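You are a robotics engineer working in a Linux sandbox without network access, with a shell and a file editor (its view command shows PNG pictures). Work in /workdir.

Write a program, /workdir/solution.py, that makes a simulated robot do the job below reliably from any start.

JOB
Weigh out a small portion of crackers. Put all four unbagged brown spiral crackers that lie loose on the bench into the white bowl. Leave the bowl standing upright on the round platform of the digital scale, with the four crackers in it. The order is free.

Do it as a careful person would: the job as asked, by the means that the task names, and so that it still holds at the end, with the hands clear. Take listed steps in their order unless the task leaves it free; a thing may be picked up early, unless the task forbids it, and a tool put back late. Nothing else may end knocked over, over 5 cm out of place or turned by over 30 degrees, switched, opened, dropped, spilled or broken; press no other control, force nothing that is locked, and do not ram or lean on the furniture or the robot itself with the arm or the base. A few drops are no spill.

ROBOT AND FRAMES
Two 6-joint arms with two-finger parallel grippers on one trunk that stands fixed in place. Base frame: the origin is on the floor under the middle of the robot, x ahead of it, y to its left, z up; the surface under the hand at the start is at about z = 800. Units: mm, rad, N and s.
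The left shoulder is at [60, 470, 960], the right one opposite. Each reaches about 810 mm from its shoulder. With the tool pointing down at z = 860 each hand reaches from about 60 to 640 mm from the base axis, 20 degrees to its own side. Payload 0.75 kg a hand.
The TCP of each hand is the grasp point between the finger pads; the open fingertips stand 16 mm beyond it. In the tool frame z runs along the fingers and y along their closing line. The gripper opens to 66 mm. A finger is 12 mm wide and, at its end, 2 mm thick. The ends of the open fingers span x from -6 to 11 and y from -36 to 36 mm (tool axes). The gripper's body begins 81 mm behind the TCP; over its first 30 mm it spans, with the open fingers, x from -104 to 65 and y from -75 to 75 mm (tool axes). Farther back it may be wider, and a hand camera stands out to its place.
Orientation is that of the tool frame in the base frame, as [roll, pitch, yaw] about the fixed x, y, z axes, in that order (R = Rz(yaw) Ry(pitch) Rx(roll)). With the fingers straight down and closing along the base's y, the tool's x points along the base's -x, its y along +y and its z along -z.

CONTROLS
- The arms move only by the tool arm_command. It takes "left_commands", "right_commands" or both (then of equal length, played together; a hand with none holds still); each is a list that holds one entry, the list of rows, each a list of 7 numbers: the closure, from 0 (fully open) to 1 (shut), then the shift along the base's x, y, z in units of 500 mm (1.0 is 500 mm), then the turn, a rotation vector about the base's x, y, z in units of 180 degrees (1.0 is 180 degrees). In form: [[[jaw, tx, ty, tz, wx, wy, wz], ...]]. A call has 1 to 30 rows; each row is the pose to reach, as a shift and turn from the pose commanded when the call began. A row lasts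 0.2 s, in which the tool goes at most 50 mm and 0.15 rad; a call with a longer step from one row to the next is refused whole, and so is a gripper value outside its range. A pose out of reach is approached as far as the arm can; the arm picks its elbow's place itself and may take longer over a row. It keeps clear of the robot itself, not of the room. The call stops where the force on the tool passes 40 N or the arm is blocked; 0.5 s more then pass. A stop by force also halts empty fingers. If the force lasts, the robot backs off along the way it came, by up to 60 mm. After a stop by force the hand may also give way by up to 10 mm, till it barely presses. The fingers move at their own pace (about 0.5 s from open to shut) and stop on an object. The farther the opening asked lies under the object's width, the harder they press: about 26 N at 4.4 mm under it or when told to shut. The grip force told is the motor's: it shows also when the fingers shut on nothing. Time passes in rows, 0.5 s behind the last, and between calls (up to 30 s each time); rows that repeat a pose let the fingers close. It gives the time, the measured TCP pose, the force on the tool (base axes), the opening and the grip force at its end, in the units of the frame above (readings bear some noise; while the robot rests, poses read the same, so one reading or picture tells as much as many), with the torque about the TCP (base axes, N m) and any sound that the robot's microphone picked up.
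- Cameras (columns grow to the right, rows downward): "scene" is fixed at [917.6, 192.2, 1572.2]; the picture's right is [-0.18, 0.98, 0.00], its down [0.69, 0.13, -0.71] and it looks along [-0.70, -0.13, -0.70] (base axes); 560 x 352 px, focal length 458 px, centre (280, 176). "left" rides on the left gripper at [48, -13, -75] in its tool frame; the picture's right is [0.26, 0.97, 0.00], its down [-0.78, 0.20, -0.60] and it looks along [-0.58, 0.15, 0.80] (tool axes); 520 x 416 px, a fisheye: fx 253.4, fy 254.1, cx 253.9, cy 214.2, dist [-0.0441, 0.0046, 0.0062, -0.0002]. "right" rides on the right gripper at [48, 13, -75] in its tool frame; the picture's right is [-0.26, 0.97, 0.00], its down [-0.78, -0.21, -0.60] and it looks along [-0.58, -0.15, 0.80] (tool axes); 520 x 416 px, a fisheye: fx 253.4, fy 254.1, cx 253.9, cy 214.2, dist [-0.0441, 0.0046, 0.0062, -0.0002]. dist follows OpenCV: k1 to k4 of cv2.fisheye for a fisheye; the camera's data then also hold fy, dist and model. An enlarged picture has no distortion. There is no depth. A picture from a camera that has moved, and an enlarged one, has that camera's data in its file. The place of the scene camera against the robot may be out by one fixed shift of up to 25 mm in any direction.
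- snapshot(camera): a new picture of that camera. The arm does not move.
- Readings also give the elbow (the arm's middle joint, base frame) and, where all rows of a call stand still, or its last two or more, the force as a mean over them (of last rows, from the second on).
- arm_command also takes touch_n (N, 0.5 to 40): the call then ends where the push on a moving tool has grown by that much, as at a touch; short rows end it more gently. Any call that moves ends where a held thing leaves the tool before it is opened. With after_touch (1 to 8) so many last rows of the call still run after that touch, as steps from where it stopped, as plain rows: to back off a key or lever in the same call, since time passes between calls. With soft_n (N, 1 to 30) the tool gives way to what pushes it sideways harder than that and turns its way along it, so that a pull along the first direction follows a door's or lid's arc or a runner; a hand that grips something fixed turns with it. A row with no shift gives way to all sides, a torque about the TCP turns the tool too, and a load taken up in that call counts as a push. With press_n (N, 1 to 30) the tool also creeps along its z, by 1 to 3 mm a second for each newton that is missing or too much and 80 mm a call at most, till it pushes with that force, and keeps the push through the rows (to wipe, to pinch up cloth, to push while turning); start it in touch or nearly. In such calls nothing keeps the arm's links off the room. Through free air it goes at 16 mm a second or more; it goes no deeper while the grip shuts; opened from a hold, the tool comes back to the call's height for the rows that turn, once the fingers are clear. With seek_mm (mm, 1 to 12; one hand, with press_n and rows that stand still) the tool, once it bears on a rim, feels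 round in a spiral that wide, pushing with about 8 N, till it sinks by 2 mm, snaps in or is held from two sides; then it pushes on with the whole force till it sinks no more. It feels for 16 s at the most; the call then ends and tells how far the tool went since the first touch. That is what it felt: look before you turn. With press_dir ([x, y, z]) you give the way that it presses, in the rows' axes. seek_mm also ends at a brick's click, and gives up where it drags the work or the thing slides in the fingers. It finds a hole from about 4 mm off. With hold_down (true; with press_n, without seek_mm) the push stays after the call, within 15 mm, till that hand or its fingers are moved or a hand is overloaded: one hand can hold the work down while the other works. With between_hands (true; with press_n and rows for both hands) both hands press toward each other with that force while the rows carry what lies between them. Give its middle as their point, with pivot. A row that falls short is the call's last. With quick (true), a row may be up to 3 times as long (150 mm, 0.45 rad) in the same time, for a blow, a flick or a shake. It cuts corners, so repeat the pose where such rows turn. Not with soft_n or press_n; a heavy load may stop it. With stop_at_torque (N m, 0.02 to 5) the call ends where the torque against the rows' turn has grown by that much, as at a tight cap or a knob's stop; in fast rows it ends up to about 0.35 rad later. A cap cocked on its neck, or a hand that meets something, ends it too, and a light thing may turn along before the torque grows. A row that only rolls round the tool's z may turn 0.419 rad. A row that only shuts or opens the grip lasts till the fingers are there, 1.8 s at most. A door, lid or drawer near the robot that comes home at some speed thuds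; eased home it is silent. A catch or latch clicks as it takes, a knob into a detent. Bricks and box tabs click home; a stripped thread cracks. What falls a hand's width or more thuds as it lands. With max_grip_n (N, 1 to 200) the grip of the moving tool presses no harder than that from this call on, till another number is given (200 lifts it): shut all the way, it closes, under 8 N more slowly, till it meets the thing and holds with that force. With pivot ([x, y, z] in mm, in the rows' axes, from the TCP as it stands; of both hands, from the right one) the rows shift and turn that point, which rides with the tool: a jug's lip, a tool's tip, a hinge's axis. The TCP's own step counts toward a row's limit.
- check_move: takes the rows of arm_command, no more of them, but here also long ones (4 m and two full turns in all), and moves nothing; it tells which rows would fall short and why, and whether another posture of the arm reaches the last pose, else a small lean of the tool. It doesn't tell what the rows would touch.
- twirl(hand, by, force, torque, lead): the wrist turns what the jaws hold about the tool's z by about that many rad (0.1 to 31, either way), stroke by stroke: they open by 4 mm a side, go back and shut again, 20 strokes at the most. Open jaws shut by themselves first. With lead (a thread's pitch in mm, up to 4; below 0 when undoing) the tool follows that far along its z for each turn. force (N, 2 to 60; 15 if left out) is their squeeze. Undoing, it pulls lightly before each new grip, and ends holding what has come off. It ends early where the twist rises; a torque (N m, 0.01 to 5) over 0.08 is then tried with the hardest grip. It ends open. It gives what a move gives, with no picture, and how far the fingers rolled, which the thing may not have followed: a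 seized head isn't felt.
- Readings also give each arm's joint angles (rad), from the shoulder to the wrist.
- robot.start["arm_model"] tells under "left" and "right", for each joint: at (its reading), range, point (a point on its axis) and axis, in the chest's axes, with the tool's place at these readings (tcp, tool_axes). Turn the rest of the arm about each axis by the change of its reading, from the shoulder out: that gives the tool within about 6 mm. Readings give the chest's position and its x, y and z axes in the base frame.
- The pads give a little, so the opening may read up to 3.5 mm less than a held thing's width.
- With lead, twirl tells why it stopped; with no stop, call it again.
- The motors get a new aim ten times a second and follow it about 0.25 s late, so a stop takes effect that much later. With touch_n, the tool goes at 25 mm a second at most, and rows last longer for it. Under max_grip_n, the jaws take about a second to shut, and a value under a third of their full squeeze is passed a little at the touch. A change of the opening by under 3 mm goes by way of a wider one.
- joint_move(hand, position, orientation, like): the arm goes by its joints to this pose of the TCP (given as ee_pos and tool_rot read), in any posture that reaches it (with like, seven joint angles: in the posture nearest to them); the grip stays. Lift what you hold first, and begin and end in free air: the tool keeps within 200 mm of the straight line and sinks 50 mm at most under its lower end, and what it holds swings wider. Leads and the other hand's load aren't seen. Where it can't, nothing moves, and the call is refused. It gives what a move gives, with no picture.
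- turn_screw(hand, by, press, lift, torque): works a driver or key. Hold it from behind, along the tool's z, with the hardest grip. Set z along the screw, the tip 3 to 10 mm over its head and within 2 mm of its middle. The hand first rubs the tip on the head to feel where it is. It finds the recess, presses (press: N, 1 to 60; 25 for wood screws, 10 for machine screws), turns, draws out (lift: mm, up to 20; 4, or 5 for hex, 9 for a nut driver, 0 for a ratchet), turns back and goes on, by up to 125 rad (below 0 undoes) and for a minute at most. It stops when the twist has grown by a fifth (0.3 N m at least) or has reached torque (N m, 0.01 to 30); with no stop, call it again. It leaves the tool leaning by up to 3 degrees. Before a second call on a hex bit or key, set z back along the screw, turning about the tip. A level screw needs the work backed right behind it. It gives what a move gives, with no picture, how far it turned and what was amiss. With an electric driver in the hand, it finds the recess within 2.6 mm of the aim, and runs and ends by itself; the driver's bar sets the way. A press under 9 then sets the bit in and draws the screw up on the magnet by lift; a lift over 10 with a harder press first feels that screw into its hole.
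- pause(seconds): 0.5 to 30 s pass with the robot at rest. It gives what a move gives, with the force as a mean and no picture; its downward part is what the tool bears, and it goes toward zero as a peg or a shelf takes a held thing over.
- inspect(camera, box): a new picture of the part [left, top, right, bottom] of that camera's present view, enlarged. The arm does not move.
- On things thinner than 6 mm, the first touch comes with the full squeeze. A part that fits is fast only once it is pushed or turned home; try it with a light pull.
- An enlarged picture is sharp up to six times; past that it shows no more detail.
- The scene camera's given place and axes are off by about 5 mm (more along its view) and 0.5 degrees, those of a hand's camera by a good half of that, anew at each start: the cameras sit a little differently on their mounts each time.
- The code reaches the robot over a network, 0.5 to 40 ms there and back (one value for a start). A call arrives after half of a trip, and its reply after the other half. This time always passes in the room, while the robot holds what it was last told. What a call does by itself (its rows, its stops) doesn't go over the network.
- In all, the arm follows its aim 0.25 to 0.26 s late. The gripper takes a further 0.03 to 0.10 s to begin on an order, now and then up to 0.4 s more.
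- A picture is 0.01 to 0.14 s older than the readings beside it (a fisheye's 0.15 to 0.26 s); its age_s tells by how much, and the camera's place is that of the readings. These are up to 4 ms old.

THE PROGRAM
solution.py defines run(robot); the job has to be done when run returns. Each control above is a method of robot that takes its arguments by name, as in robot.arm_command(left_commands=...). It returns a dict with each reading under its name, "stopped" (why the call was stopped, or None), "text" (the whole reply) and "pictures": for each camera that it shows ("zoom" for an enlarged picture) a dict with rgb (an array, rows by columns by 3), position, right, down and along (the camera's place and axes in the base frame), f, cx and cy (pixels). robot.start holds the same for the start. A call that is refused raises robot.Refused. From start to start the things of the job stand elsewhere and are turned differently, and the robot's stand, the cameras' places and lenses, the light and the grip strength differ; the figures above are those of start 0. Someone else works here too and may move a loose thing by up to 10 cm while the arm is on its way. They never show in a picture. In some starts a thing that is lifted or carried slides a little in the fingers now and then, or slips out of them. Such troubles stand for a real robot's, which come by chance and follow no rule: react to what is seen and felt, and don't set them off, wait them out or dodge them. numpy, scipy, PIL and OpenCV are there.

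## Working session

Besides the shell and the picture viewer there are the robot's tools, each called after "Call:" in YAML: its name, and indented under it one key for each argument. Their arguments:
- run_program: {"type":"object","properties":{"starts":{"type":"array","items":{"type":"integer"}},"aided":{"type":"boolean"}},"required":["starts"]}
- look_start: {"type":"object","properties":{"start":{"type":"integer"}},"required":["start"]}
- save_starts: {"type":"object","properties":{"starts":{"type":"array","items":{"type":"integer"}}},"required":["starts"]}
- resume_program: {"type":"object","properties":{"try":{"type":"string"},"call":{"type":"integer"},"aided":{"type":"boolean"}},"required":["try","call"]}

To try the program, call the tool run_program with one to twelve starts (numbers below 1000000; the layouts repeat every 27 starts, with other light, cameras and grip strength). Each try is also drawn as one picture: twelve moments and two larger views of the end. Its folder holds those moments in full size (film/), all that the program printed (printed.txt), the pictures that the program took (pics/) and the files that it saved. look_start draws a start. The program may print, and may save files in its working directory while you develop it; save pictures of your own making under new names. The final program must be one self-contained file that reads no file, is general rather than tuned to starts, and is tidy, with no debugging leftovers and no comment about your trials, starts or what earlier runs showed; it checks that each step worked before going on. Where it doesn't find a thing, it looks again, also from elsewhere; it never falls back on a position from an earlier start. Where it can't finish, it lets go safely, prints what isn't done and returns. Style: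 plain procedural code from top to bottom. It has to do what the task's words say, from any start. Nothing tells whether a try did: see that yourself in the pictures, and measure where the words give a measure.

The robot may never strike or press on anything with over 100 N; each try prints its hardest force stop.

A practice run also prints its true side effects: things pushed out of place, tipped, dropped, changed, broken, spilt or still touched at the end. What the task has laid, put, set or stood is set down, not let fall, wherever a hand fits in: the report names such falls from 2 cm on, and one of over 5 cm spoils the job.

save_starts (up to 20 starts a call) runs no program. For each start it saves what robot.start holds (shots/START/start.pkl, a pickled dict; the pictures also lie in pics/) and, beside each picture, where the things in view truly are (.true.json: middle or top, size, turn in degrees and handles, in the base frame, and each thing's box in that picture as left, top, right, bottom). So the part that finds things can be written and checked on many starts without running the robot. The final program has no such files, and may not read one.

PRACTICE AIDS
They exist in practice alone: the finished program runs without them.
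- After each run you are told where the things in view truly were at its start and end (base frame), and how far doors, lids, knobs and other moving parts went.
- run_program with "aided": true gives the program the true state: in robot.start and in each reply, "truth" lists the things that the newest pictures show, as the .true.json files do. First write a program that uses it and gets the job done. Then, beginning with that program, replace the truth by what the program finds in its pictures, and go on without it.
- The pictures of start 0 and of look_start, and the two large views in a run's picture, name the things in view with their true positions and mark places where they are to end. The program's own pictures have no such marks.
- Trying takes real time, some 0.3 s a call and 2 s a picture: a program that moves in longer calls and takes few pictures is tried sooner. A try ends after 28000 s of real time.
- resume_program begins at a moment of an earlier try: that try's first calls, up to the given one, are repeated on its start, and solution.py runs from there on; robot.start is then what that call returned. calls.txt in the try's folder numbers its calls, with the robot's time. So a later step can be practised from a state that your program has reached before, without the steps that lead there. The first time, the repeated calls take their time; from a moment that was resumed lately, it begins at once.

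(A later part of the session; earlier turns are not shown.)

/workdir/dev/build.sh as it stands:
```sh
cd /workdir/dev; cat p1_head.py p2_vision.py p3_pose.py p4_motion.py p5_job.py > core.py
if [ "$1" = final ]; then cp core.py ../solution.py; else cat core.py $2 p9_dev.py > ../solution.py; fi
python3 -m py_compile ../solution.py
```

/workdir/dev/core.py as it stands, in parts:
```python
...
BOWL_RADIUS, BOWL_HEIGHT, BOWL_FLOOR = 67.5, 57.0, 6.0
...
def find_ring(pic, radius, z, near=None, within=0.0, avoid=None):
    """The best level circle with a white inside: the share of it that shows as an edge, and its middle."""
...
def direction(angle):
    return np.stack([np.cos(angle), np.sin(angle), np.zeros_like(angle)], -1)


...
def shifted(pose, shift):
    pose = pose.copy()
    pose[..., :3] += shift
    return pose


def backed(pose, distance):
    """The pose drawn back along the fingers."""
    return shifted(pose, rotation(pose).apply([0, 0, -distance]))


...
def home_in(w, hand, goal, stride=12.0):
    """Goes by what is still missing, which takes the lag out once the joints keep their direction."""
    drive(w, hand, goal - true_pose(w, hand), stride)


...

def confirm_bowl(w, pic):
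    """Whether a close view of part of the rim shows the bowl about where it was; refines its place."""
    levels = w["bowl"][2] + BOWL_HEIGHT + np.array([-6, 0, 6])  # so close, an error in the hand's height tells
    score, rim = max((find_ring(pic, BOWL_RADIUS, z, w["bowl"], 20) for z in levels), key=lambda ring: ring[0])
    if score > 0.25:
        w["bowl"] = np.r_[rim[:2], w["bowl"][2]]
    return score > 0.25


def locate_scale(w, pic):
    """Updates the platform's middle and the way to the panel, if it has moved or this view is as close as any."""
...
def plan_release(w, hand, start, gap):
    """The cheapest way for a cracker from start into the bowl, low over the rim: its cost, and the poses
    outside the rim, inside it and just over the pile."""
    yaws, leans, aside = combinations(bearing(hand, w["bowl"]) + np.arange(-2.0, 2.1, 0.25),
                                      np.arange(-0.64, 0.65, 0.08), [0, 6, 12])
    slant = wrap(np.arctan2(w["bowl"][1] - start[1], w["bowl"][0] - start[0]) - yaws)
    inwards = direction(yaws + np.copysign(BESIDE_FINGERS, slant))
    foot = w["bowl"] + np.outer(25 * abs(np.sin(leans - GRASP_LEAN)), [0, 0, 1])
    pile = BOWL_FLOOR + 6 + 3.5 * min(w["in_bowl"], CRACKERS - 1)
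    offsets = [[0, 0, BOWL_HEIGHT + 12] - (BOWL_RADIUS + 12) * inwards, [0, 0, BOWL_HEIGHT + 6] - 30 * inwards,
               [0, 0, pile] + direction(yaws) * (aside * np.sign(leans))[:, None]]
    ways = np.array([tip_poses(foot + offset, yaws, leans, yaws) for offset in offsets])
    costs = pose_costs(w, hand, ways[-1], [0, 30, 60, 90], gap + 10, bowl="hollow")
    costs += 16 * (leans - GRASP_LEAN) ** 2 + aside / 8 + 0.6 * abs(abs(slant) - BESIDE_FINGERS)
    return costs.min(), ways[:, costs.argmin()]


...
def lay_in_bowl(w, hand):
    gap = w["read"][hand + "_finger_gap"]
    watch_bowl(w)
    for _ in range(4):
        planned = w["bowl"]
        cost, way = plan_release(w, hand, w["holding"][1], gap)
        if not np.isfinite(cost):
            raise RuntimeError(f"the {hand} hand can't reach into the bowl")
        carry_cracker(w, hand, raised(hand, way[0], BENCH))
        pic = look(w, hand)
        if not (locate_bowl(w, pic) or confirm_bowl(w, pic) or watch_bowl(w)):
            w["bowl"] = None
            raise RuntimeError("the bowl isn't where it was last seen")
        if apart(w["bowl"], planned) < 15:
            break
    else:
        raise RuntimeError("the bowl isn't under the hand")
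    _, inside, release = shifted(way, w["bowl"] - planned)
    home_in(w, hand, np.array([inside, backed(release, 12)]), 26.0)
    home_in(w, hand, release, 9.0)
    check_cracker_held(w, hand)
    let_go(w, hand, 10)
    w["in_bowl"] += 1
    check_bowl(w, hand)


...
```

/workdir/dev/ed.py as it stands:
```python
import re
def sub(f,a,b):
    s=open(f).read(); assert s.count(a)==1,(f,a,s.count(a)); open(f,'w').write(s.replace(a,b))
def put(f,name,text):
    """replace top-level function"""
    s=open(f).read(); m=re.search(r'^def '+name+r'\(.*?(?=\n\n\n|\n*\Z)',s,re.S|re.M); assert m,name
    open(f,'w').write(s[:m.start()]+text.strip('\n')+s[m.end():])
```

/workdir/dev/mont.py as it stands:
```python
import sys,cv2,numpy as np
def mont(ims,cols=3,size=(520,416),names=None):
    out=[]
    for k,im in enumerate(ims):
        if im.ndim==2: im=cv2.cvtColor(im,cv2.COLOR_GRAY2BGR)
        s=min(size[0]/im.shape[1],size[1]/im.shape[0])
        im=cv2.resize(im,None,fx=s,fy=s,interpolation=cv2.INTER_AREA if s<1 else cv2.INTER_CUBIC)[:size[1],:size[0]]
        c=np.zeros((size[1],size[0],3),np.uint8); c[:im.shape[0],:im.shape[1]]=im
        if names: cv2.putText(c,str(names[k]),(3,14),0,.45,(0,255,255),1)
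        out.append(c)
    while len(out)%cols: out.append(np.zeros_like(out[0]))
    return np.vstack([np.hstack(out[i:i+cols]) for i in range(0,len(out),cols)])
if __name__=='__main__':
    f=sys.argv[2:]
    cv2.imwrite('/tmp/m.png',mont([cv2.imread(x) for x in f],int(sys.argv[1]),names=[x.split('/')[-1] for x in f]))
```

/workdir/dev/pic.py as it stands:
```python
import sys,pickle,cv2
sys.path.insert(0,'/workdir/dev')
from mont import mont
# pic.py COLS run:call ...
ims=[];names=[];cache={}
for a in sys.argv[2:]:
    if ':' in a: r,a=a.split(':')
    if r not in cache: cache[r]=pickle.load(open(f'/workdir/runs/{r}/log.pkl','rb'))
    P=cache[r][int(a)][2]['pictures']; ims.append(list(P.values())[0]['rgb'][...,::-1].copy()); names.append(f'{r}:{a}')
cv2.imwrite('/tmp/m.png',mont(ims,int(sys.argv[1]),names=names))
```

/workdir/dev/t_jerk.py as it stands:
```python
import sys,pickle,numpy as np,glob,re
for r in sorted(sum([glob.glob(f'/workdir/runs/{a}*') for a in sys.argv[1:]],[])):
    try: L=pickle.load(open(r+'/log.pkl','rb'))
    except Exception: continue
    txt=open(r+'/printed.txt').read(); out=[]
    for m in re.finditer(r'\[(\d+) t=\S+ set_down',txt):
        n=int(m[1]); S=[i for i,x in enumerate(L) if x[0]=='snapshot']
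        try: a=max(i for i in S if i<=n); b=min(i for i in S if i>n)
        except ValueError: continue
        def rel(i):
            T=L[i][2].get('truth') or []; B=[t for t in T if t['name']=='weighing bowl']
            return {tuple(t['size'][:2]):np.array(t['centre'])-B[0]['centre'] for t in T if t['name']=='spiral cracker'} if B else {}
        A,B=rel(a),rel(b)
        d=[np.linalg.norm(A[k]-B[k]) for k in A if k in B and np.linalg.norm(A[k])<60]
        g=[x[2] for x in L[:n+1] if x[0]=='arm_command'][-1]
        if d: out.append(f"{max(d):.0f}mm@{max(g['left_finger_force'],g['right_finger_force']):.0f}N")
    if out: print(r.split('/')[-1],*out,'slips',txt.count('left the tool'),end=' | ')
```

Call:
resume_program:
  try: "040_start119"
  call: 247
  aided: true

```text
start 119: the program ran to its end; ended at 327 s after 2 calls; force stops 0; side effects: loose cracker is still touched; picture: runs/046_start119/film.png
truly, at the start (base frame, mm): spiral cracker middle [451.0, -126.0, 802.0], turned -167.0 degrees; weighing bowl middle [314.0, -98.0, 828.0], turned 25.0 degrees; spiral cracker middle [271.0, -257.0, 803.0], turned -164.0 degrees; spiral cracker middle [333.0, -321.0, 803.0], turned 3.0 degrees; spiral cracker middle [392.0, 364.0, 803.0], turned -148.0 degrees; round scale platform middle [430.0, 120.0, 831.0], turned -90.0 degrees; power key middle [330.0, 101.0, 826.0], slid to -0.0 (shut 0.0, open 2.0); tare key middle [330.0, 78.0, 826.0], slid to -0.0 (shut 0.0, open 2.0); digital scale middle [400.0, 120.0, 814.0], turned -90.0 degrees; bucket lid middle [422.0, -522.0, 981.0], turned -90.0 degrees; label bowl middle [623.0, 193.0, 822.0], turned -90.0 degrees; snack label middle [616.0, 197.0, 809.0], turned -80.0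 degrees; label backing middle [616.0, 197.0, 809.0], turned -80.0 degrees; label backing middle [615.0, 199.0, 808.0], turned -30.0 degrees; snack label middle [621.0, 185.0, 809.0], turned -65.0 degrees; snack label middle [627.0, 191.0, 810.0], turned -112.0 degrees
truly, at the end (base frame, mm): spiral cracker middle [455.0, 91.0, 854.0], turned -18.0 degrees; weighing bowl middle [439.0, 122.0, 864.0], turned 40.0 degrees; spiral cracker middle [443.0, 102.0, 851.0], turned -135.0 degrees; spiral cracker middle [442.0, 118.0, 850.0], turned 40.0 degrees; spiral cracker middle [432.0, 129.0, 872.0], turned 156.0 degrees; round scale platform middle [431.0, 119.0, 831.0], turned -90.0 degrees; digital scale middle [400.0, 120.0, 814.0], turned -90.0 degrees; power key middle [330.0, 101.0, 826.0], slid to -0.0 (shut 0.0, open 2.0); tare key middle [330.0, 78.0, 826.0], slid to -0.0 (shut 0.0, open 2.0); snack label middle [616.0, 197.0, 809.0], turned -80.0 degrees; label backing middle [616.0, 197.0, 809.0], turned -80.0 degrees; label backing middle [615.0, 199.0, 808.0], turned -30.0 degrees; snack label middle [621.0, 185.0, 809.0], turned -65.0 degrees; label bowl middle [623.0, 193.0, 822.0], turned -90.0 degrees; snack label middle [627.0, 191.0, 810.0], turned -112.0 degrees; label backing middle [627.0, 191.0, 810.0], turned -112.0 degrees
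truly, parts that move: power key slides from 0 (shut) to 2 (open) mm: -0 at the start, -0 to -0 on the way, -0 at the end; tare key slides from 0 (shut) to 2 (open) mm: -0 at the start, -0 to -0 on the way, -0 at the end
326.9 [443.6, 125.9, 884.5] 38.6 2.6 None
[('spiral', [455.0, 91.0, 854.0], 31), ('weighi', [439.0, 122.0, 864.0], 0), ('spiral', [443.0, 102.0, 851.0], 31), ('spiral', [442.0, 118.0, 850.0], 26), ('spiral', [432.0, 129.0, 872.0], 2)]
```

```bash
cd /workdir/dev; sh build.sh final; md5sum ../solution.py; python3 pic.py 2 040_start119:247 253 036_start105:108 114
```

```text
60c0c3a54601918ba7d03aed309a0519  ../solution.py
```

View /tmp/m.png

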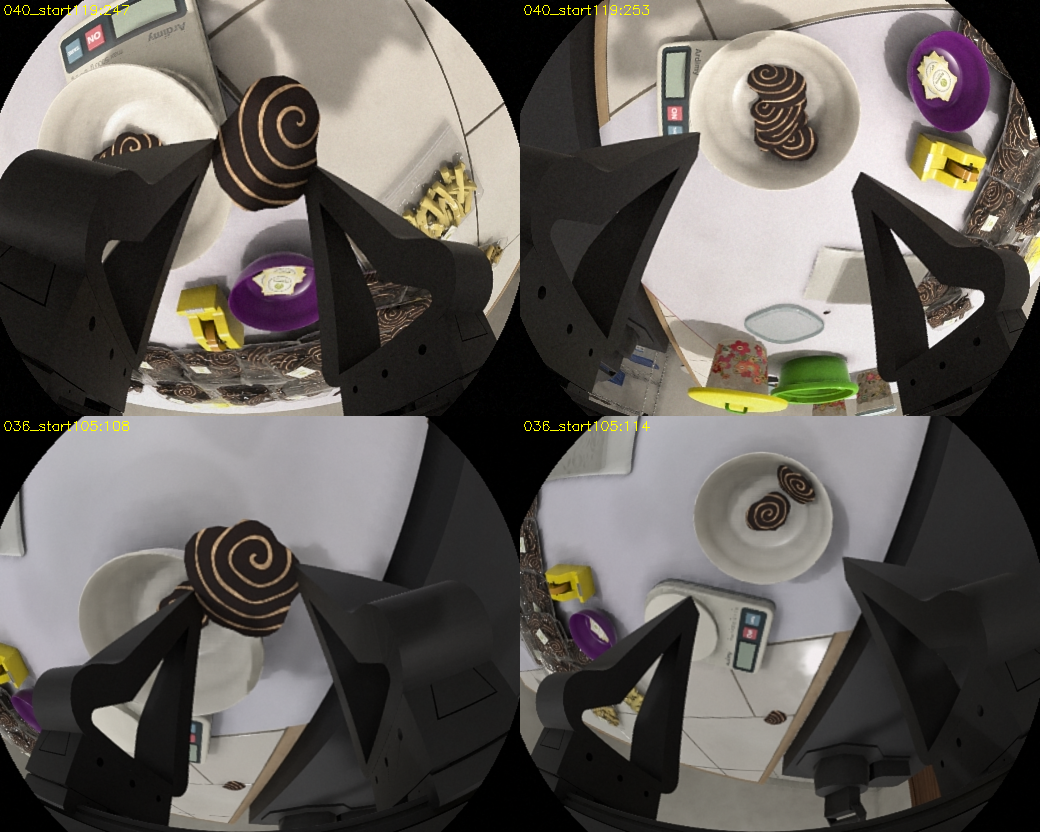

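```bash
cd /workdir/dev; python3 rep.py 029 030 031 | grep 'bowl off' | cut -c1-36 | tr '\n' ' '; python3 - <<'EOF'
from ed import *
sub('p5_job.py','''    """The cheapest way for a cracker from start into the bowl, low over the rim: its cost, and the poses
    outside the rim, inside it and just over the pile."""''','''    """The cheapest way for a cracker from start into the bowl: its cost, and the poses outside the rim,
    low over it, inside it and just over the pile."""''')
sub('p5_job.py','''    offsets = [[0, 0, BOWL_HEIGHT + 12] - (BOWL_RADIUS + 12) * inwards, [0, 0, BOWL_HEIGHT + 6] - 30 * inwards,
               [0, 0, pile] + direction(yaws) * (aside * np.sign(leans))[:, None]]
''','''    offsets = [[0, 0, BOWL_HEIGHT + over] - (BOWL_RADIUS + out) * inwards for out, over in ((12, 12), (3, 8), (-37, 7))]
    offsets.append([0, 0, pile] + direction(yaws) * (aside * np.sign(leans))[:, None])
''')
sub('p5_job.py','''    _, inside, release = shifted(way, w["bowl"] - planned)
    home_in(w, hand, np.array([inside, backed(release, 12)]), 26.0)''','''    _, over_rim, inside, release = shifted(way, w["bowl"] - planned)
    home_in(w, hand, np.array([over_rim, inside, backed(release, 12)]), 26.0)''')
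EOF
sh build.sh; awk 'length>120' core.py
```

```text
      bowl off [ 3. -4. 33.] 0 slide       bowl off [ 5. -6. 33.] 0 slide       bowl off [ 5.  1. 33.] 0 slide       bowl off [ 5. -4. 33.] 0 slide       bowl off [ 4. -6. 33.] 0 slide       bowl off [ 2. -3. 33.] 0 slide       bowl off [ 7.  1. 33.] 0 slide       bowl off [  5. -11.  33.] 0 sl       bowl off [ 2. -1. 33.] 0 slide       bowl off [ 1. -1. 33.] 0 slide       bowl off [ 7. -8. 33.] 0 slide       bowl off [ 6. -8. 33.] 0 slide       bowl off [ 7. -2. 33.] 0 slide       bowl off [ 7. -5. 33.] 0 slide       bowl off [ 0.  3. 33.] 0 slide       bowl off [ 2. -4. 33.] 0 slide       bowl off [ 6. -4. 33.] 0 slide       bowl off [ 3. -7. 33.] 0 slide       bowl off [ 8.  3. 33.] 0 slide       bowl off [ 0. -1. 33.] 0 slide       bowl off [ 8. -7. 33.] 0 slide       bowl off [ 7. -6. 33.] 0 slide 
```

Call:
run_program:
  starts: [121,125,123]
  aided: true

```text
start 121: the program ran to its end; ended at 322 s after 244 calls; force stops 0; side effects: none; picture: runs/047_start121/film.png
truly, at the start (base frame, mm): spiral cracker middle [445.0, -172.0, 802.0], turned 154.0 degrees; weighing bowl middle [341.0, -27.0, 828.0], turned -86.0 degrees; spiral cracker middle [316.0, -176.0, 803.0], turned -167.0 degrees; spiral cracker middle [285.0, -311.0, 803.0], turned 47.0 degrees; spiral cracker middle [456.0, 313.0, 803.0], turned 107.0 degrees; round scale platform middle [480.0, 120.0, 831.0], turned -90.0 degrees; power key middle [380.0, 101.0, 826.0], slid to -0.0 (shut 0.0, open 2.0); tare key middle [380.0, 78.0, 826.0], slid to -0.0 (shut 0.0, open 2.0); digital scale middle [450.0, 120.0, 814.0], turned -90.0 degrees; label bowl middle [672.0, 193.0, 822.0], turned -90.0 degrees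; snack label middle [665.0, 197.0, 809.0], turned -80.0 degrees; label backing middle [665.0, 197.0, 809.0], turned -80.0 degrees; label backing middle [664.0, 199.0, 808.0], turned -30.0 degrees; snack label middle [670.0, 185.0, 809.0], turned -65.0 degrees; snack label middle [676.0, 191.0, 810.0], turned -112.0 degrees; label backing middle [676.0, 191.0, 810.0], turned -112.0 degrees
truly, at the end (base frame, mm): spiral cracker middle [480.0, 106.0, 847.0], turned -105.0 degrees; weighing bowl middle [483.0, 110.0, 864.0], turned -78.0 degrees; spiral cracker middle [477.0, 109.0, 852.0], turned 51.0 degrees; spiral cracker middle [480.0, 111.0, 858.0], turned 157.0 degrees; round scale platform middle [480.0, 119.0, 831.0], turned -90.0 degrees; bucket lid middle [472.0, -522.0, 981.0], turned -90.0 degrees; round flowered jar middle [469.0, -518.0, 886.0], turned 110.0 degrees; see-through lid middle [563.0, -341.0, 806.0], turned -42.0 degrees; power key middle [380.0, 101.0, 826.0], slid to -0.0 (shut 0.0, open 2.0); tare key middle [380.0, 78.0, 826.0], slid to -0.0 (shut 0.0, open 2.0); digital scale middle [450.0, 120.0, 814.0], turned -90.0 degrees
truly, parts that move: power key slides from 0 (shut) to 2 (open) mm: -0 at the start, -0 to -0 on the way, -0 at the end; tare key slides from 0 (shut) to 2 (open) mm: -0 at the start, -0 to -0 on the way, -0 at the end

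start 125: the program ran to its end; ended at 326 s after 242 calls; force stops 0; side effects: none; picture: runs/047_start125/film.png
truly, at the start (base frame, mm): spiral cracker middle [485.0, -103.0, 802.0], turned -175.0 degrees; weighing bowl middle [304.0, -36.0, 828.0], turned 3.0 degrees; spiral cracker middle [373.0, -175.0, 803.0], turned -131.0 degrees; spiral cracker middle [289.0, -304.0, 803.0], turned 177.0 degrees; spiral cracker middle [311.0, 285.0, 803.0], turned 56.0 degrees; round scale platform middle [480.0, 120.0, 831.0], turned -90.0 degrees; tare key middle [380.0, 78.0, 826.0], slid to -0.0 (shut 0.0, open 2.0); power key middle [380.0, 101.0, 826.0], slid to -0.0 (shut 0.0, open 2.0); digital scale middle [450.0, 120.0, 814.0], turned -90.0 degrees; bucket lid middle [472.0, -522.0, 981.0], turned -90.0 degrees; see-through lid middle [563.0, -341.0, 806.0], turned -42.0 degrees; round flowered jar middle [469.0, -518.0, 886.0], turned 110.0 degrees
truly, at the end (base frame, mm): spiral cracker middle [484.0, 116.0, 846.0], turned -92.0 degrees; weighing bowl middle [481.0, 114.0, 864.0], turned 13.0 degrees; spiral cracker middle [501.0, 75.0, 860.0], turned -113.0 degrees; spiral cracker middle [476.0, 99.0, 844.0], turned -154.0 degrees; spiral cracker middle [475.0, 111.0, 852.0], turned -160.0 degrees; round scale platform middle [480.0, 119.0, 831.0], turned -90.0 degrees; bucket lid middle [472.0, -522.0, 981.0], turned -90.0 degrees; round flowered jar middle [469.0, -518.0, 886.0], turned 110.0 degrees; see-through lid middle [563.0, -341.0, 806.0], turned -42.0 degrees
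truly, parts that move: tare key slides from 0 (shut) to 2 (open) mm: -0 at the start, -0 to -0 on the way, -0 at the end; power key slides from 0 (shut) to 2 (open) mm: -0 at the start, -0 to -0 on the way, -0 at the end; tape roll turns from 0 (shut) to 360 (open) degrees: 0 at the start, 0 to 0 on the way, 0 at the end

start 123: the program ran to its end; ended at 306 s after 231 calls; force stops 0; side effects: none; picture: runs/047_start123/film.png
truly, at the start (base frame, mm): spiral cracker middle [472.0, -174.0, 802.0], turned -64.0 degrees; weighing bowl middle [362.0, -30.0, 828.0], turned 88.0 degrees; spiral cracker middle [294.0, -157.0, 803.0], turned -14.0 degrees; spiral cracker middle [389.0, -284.0, 803.0], turned -28.0 degrees; spiral cracker middle [409.0, 382.0, 803.0], turned 179.0 degrees; round scale platform middle [480.0, 120.0, 831.0], turned -90.0 degrees; power key middle [380.0, 101.0, 826.0], slid to -0.0 (shut 0.0, open 2.0); tare key middle [380.0, 78.0, 826.0], slid to -0.0 (shut 0.0, open 2.0); digital scale middle [450.0, 120.0, 814.0], turned -90.0 degrees; label backing middle [664.0, 199.0, 808.0], turned -30.0 degrees; snack label middle [665.0, 197.0, 809.0], turned -80.0 degrees; label backing middle [665.0, 197.0, 809.0], turned -80.0 degrees; label bowl middle [672.0, 193.0, 822.0], turned -90.0 degrees; snack label middle [670.0, 185.0, 809.0], turned -65.0 degrees; snack label middle [676.0, 191.0, 810.0], turned -112.0 degrees; label backing middle [676.0, 191.0, 810.0], turned -112.0 degrees
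truly, at the end (base frame, mm): spiral cracker middle [496.0, 108.0, 846.0], turned -116.0 degrees; weighing bowl middle [485.0, 112.0, 864.0], turned 101.0 degrees; spiral cracker middle [487.0, 123.0, 847.0], turned 45.0 degrees; spiral cracker middle [474.0, 126.0, 851.0], turned -173.0 degrees; round scale platform middle [480.0, 119.0, 831.0], turned -90.0 degrees; bucket lid middle [472.0, -522.0, 981.0], turned -90.0 degrees; round flowered jar middle [469.0, -518.0, 886.0], turned 110.0 degrees; see-through lid middle [563.0, -341.0, 806.0], turned -42.0 degrees; power key middle [380.0, 101.0, 826.0], slid to -0.0 (shut 0.0, open 2.0); tare key middle [380.0, 78.0, 826.0], slid to -0.0 (shut 0.0, open 2.0); digital scale middle [450.0, 120.0, 814.0], turned -90.0 degrees
truly, parts that move: power key slides from 0 (shut) to 2 (open) mm: -0 at the start, -0 to -0 on the way, -0 at the end; tare key slides from 0 (shut) to 2 (open) mm: -0 at the start, -0 to -0 on the way, -0 at the end; tape roll turns from 0 (shut) to 360 (open) degrees: 0 at the start, 0 to 0 on the way, 0 at the end
```

```bash
cd /workdir/dev; python3 rep.py 047; python3 t_jerk.py 047; echo; python3 t_cross.py 047; for s in 121 125 123; do awk '/take_bowl/{f=1} f&&!/^    \./{print} /brown/&&f{c++; if(c==2) exit}' ../runs/047_start$s/printed.txt | grep -E 'TRUTH|things|confirm|set_down|touch|ring' | cut -c1-170; echo; done
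```

```text
047_start121 245 40r:34.6/5 77r:38.5/4 135r:40.1/4 167l:2.3/16 210l:38.5/4
      bowl off [ 3. -9. 33.] 0 slides 1 touch ['0.8', '0.6', '2.4', '3.', '-0.8', '1.8']
     243 Done: the bowl stands on the scale with the four crackers in it.
047_start123 232 38r:35.5/2 76r:38.8/5 116r:40.5/3 149l:2.2/17 195l:38.4/4
      bowl off [ 5. -7. 33.] 0 slides 0 touch ['-0.8', '0.7', '-0.', '4.6', '0.9']
     230 Done: the bowl stands on the scale with the four crackers in it.
047_start125 243 37r:35.1/3 74r:38.3/3 134r:41.3/3 166l:2.4/15 207l:38.6/3
      bowl off [ 1. -5. 33.] 0 slides 1 touch ['1.4', '2.', '0.8', '1.5', '7.2', '2.']
     241 Done: the bowl stands on the scale with the four crackers in it.
047_start121 2mm@16N slips 0 | 047_start123 22mm@17N slips 0 | 047_start125 19mm@15N slips 0 | 
r0 z0 tilt z@67 z@42 r@rimlevel
[[79.  79.   0.  67.  62.  24. ]
 [80.7 80.7  0.6 67.5 63.1 24.6]
 [84.  86.   1.  70.5 64.5 27.5]
 [89.5 91.9 11.3 72.5 67.5 31.8]
 [90.  93.  13.  73.  68.  34. ]] 12
      ring 67.5 0.91 [341.9 -26.6 857. ]
      ring 67.5 0.92 [341.3 -27.1 857. ]
      ring 58.5 0.89 [482.7 120.4 836. ]
   things bowl [341.3 -27.1 800. ] plat [482.5 114.1 836. ] loose [458.6 303.9 802.5] []
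      ring 67.5 0.91 [341.8 -26.7 857. ]
      TRUTH [('spiral', [335, -28, 812], 0), ('weighi', [339, -25, 828], 0), ('spiral', [329, -29, 807], 0), ('spiral', [333, -25, 817], 0)]
      ring 67.5 0.30 [354.4 -30.2 851. ]
      ring 67.5 0.32 [340.3 -24.1 857. ]
      ring 67.5 0.28 [334.1 -15.9 863. ]
   confirm True [340.3 -24.1 800. ]
[168 t=220.2] set_down left [453.4 168.9 885.5  -0.2  -0.1   0.5] 905.48
[171 t=226.4] touch_down left [453.4 168.9 885.5  -0.2  -0.1   0.5]
   touch [ 1.3 -0.4 -0.8] [-0.5 -0.4 -0.1]
      TRUTH [('spiral', [480, 106, 847], 0), ('weighi', [483, 110, 864], 0), ('spiral', [474, 104, 842], 0), ('spiral', [477, 108, 852], 0)]
      ring 67.5 0.56 [503.9  97.5 857. ]
      ring 67.5 0.89 [483.  112.4 893. ]
      ring 67.5 0.55 [502.5  96.  857. ]
      ring 67.5 0.89 [483.  112.4 893. ]
   things bowl [483.  112.4 836. ] plat [482.5 114.1 836. ] loose [458.6 303.9 802.5] []

      ring 67.5 0.86 [305.3 -35.4 857. ]
      ring 67.5 0.86 [305.  -35.7 857. ]
      ring 58.5 0.88 [484.1 120.3 836. ]
   things bowl [305.  -35.7 800. ] plat [483.8 120.  836. ] loose [315.4 283.9 802.5] []
      ring 67.5 0.88 [307.2 -35.3 857. ]
      TRUTH [('spiral', [299, -40, 812], 1), ('weighi', [302, -35, 829], 1), ('spiral', [300, -33, 817], 7)]
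      ring 67.5 0.43 [319.8 -40.8 851. ]
      ring 67.5 0.46 [307.8 -32.9 857. ]
      ring 67.5 0.37 [297.7 -28.6 863. ]
   confirm True [307.8 -32.9 800. ]
[167 t=216.8] set_down left [453.4 174.3 886.7  -0.2  -0.1   0.5] 906.67
[170 t=223.5] touch_down left [453.4 174.3 886.7  -0.2  -0.1   0.5]
   touch [ 2.1 -0.7  7.2] [-0.3 -0.6  0.2]
      TRUTH [('spiral', [484, 116, 846], 5), ('weighi', [481, 114, 864], 0), ('spiral', [501, 75, 860], 57), ('spiral', [476, 99, 843], 175)]
      ring 67.5 0.57 [507.3 105.6 857. ]
      ring 67.5 0.86 [484.2 114.8 893. ]
      ring 67.5 0.57 [507.6 106.2 857. ]
      ring 67.5 0.86 [484.2 114.8 893. ]
   things bowl [484.2 114.8 836. ] plat [483.8 120.  836. ] loose [315.4 283.9 802.5] []

      ring 67.5 0.92 [361.8 -31.7 857. ]
      ring 67.5 0.93 [361.3 -32.2 857. ]
      ring 58.5 0.86 [482.5 118.9 836. ]
   things bowl [361.3 -32.2 800. ] plat [482.5 118.9 836. ] loose [408.7 381.7 802.5] []
      ring 67.5 0.92 [361.7 -31.7 857. ]
      TRUTH [('spiral', [364, -24, 812], 1), ('weighi', [366, -25, 829], 1), ('spiral', [362, -29, 807], 1), ('spiral', [358, -29, 817], 1)]
      ring 67.5 0.43 [368.4 -29.3 851. ]
      ring 67.5 0.43 [366.1 -23.1 857. ]
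      ring 67.5 0.31 [355.3 -17.3 863. ]
   confirm True [366.1 -23.1 800. ]
[150 t=198.2] set_down left [448.3 168.  886.5  -0.2  -0.1   0.5] 906.53
[153 t=204.9] touch_down left [448.3 168.  886.5  -0.2  -0.1   0.5]
   touch [ 2.4 -1.   4.6] [-1.1 -1.8 -0.1]
      TRUTH [('spiral', [496, 108, 846], 10), ('weighi', [485, 112, 864], 0), ('spiral', [497, 93, 842], 0), ('spiral', [487, 123, 847], 14)]
      ring 67.5 0.56 [506.  100.3 857. ]
      ring 67.5 0.88 [484.7 111.5 893. ]
      ring 67.5 0.56 [506.2 100.9 857. ]
      ring 67.5 0.88 [484.7 111.5 893. ]
   things bowl [484.7 111.5 836. ] plat [482.5 118.9 836. ] loose [408.7 381.7 802.5] []
```

```bash
cd /workdir/dev; python3 - <<'EOF'
from ed import *
sub('p5_job.py','''    """The cheapest way for a cracker from start into the bowl: its cost, and the poses outside the rim,
    low over it, inside it and just over the pile."""''','''    """The cheapest way for a cracker from start into the bowl, low over the rim: its cost, and the poses
    outside the rim, inside it and just over the pile."""''')
sub('p5_job.py','''    offsets = [[0, 0, BOWL_HEIGHT + over] - (BOWL_RADIUS + out) * inwards for out, over in ((12, 12), (3, 8), (-37, 7))]
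    offsets.append([0, 0, pile] + direction(yaws) * (aside * np.sign(leans))[:, None])
''','''    offsets = [[0, 0, BOWL_HEIGHT + 12] - (BOWL_RADIUS + 12) * inwards, [0, 0, BOWL_HEIGHT + 6] - 30 * inwards,
               [0, 0, pile] + direction(yaws) * (aside * np.sign(leans))[:, None]]
''')
sub('p5_job.py','''    _, over_rim, inside, release = shifted(way, w["bowl"] - planned)
    home_in(w, hand, np.array([over_rim, inside, backed(release, 12)]), 26.0)''','''    _, inside, release = shifted(way, w["bowl"] - planned)
    home_in(w, hand, np.array([inside, backed(release, 12)]), 26.0)''')
put('p5_job.py','confirm_bowl','''
def confirm_bowl(w, pic):
    """Whether a close view of part of the rim shows the bowl about where it was; refines its place."""
    level = w["bowl"][2] + BOWL_HEIGHT
    score, rim = find_ring(pic, BOWL_RADIUS, level, w["bowl"], 20)
    if score > 0.3:
        w["bowl"] = rim - [0, 0, BOWL_HEIGHT]
    # So close, a small error in the hand's height changes the rim's size in the picture.
    return any(find_ring(pic, BOWL_RADIUS, level + error, w["bowl"], 20)[0] > 0.25 for error in (0, -6, 6))
''')
EOF
sh build.sh final; awk 'length>120' core.py; diff final_041.py ../solution.py; md5sum ../solution.py
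```

```text
707,711c707,712
<     levels = w["bowl"][2] + BOWL_HEIGHT + np.array([-6, 0, 6])  # so close, an error in the hand's height tells
<     score, rim = max((find_ring(pic, BOWL_RADIUS, z, w["bowl"], 20) for z in levels), key=lambda ring: ring[0])
<     if score > 0.25:
<         w["bowl"] = np.r_[rim[:2], w["bowl"][2]]
<     return score > 0.25
---
>     level = w["bowl"][2] + BOWL_HEIGHT
>     score, rim = find_ring(pic, BOWL_RADIUS, level, w["bowl"], 20)
>     if score > 0.3:
>         w["bowl"] = rim - [0, 0, BOWL_HEIGHT]
>     # So close, a small error in the hand's height changes the rim's size in the picture.
>     return any(find_ring(pic, BOWL_RADIUS, level + error, w["bowl"], 20)[0] > 0.25 for error in (0, -6, 6))
e74fa9f598fd1e068bf63a48af17ab3c  ../solution.py
```

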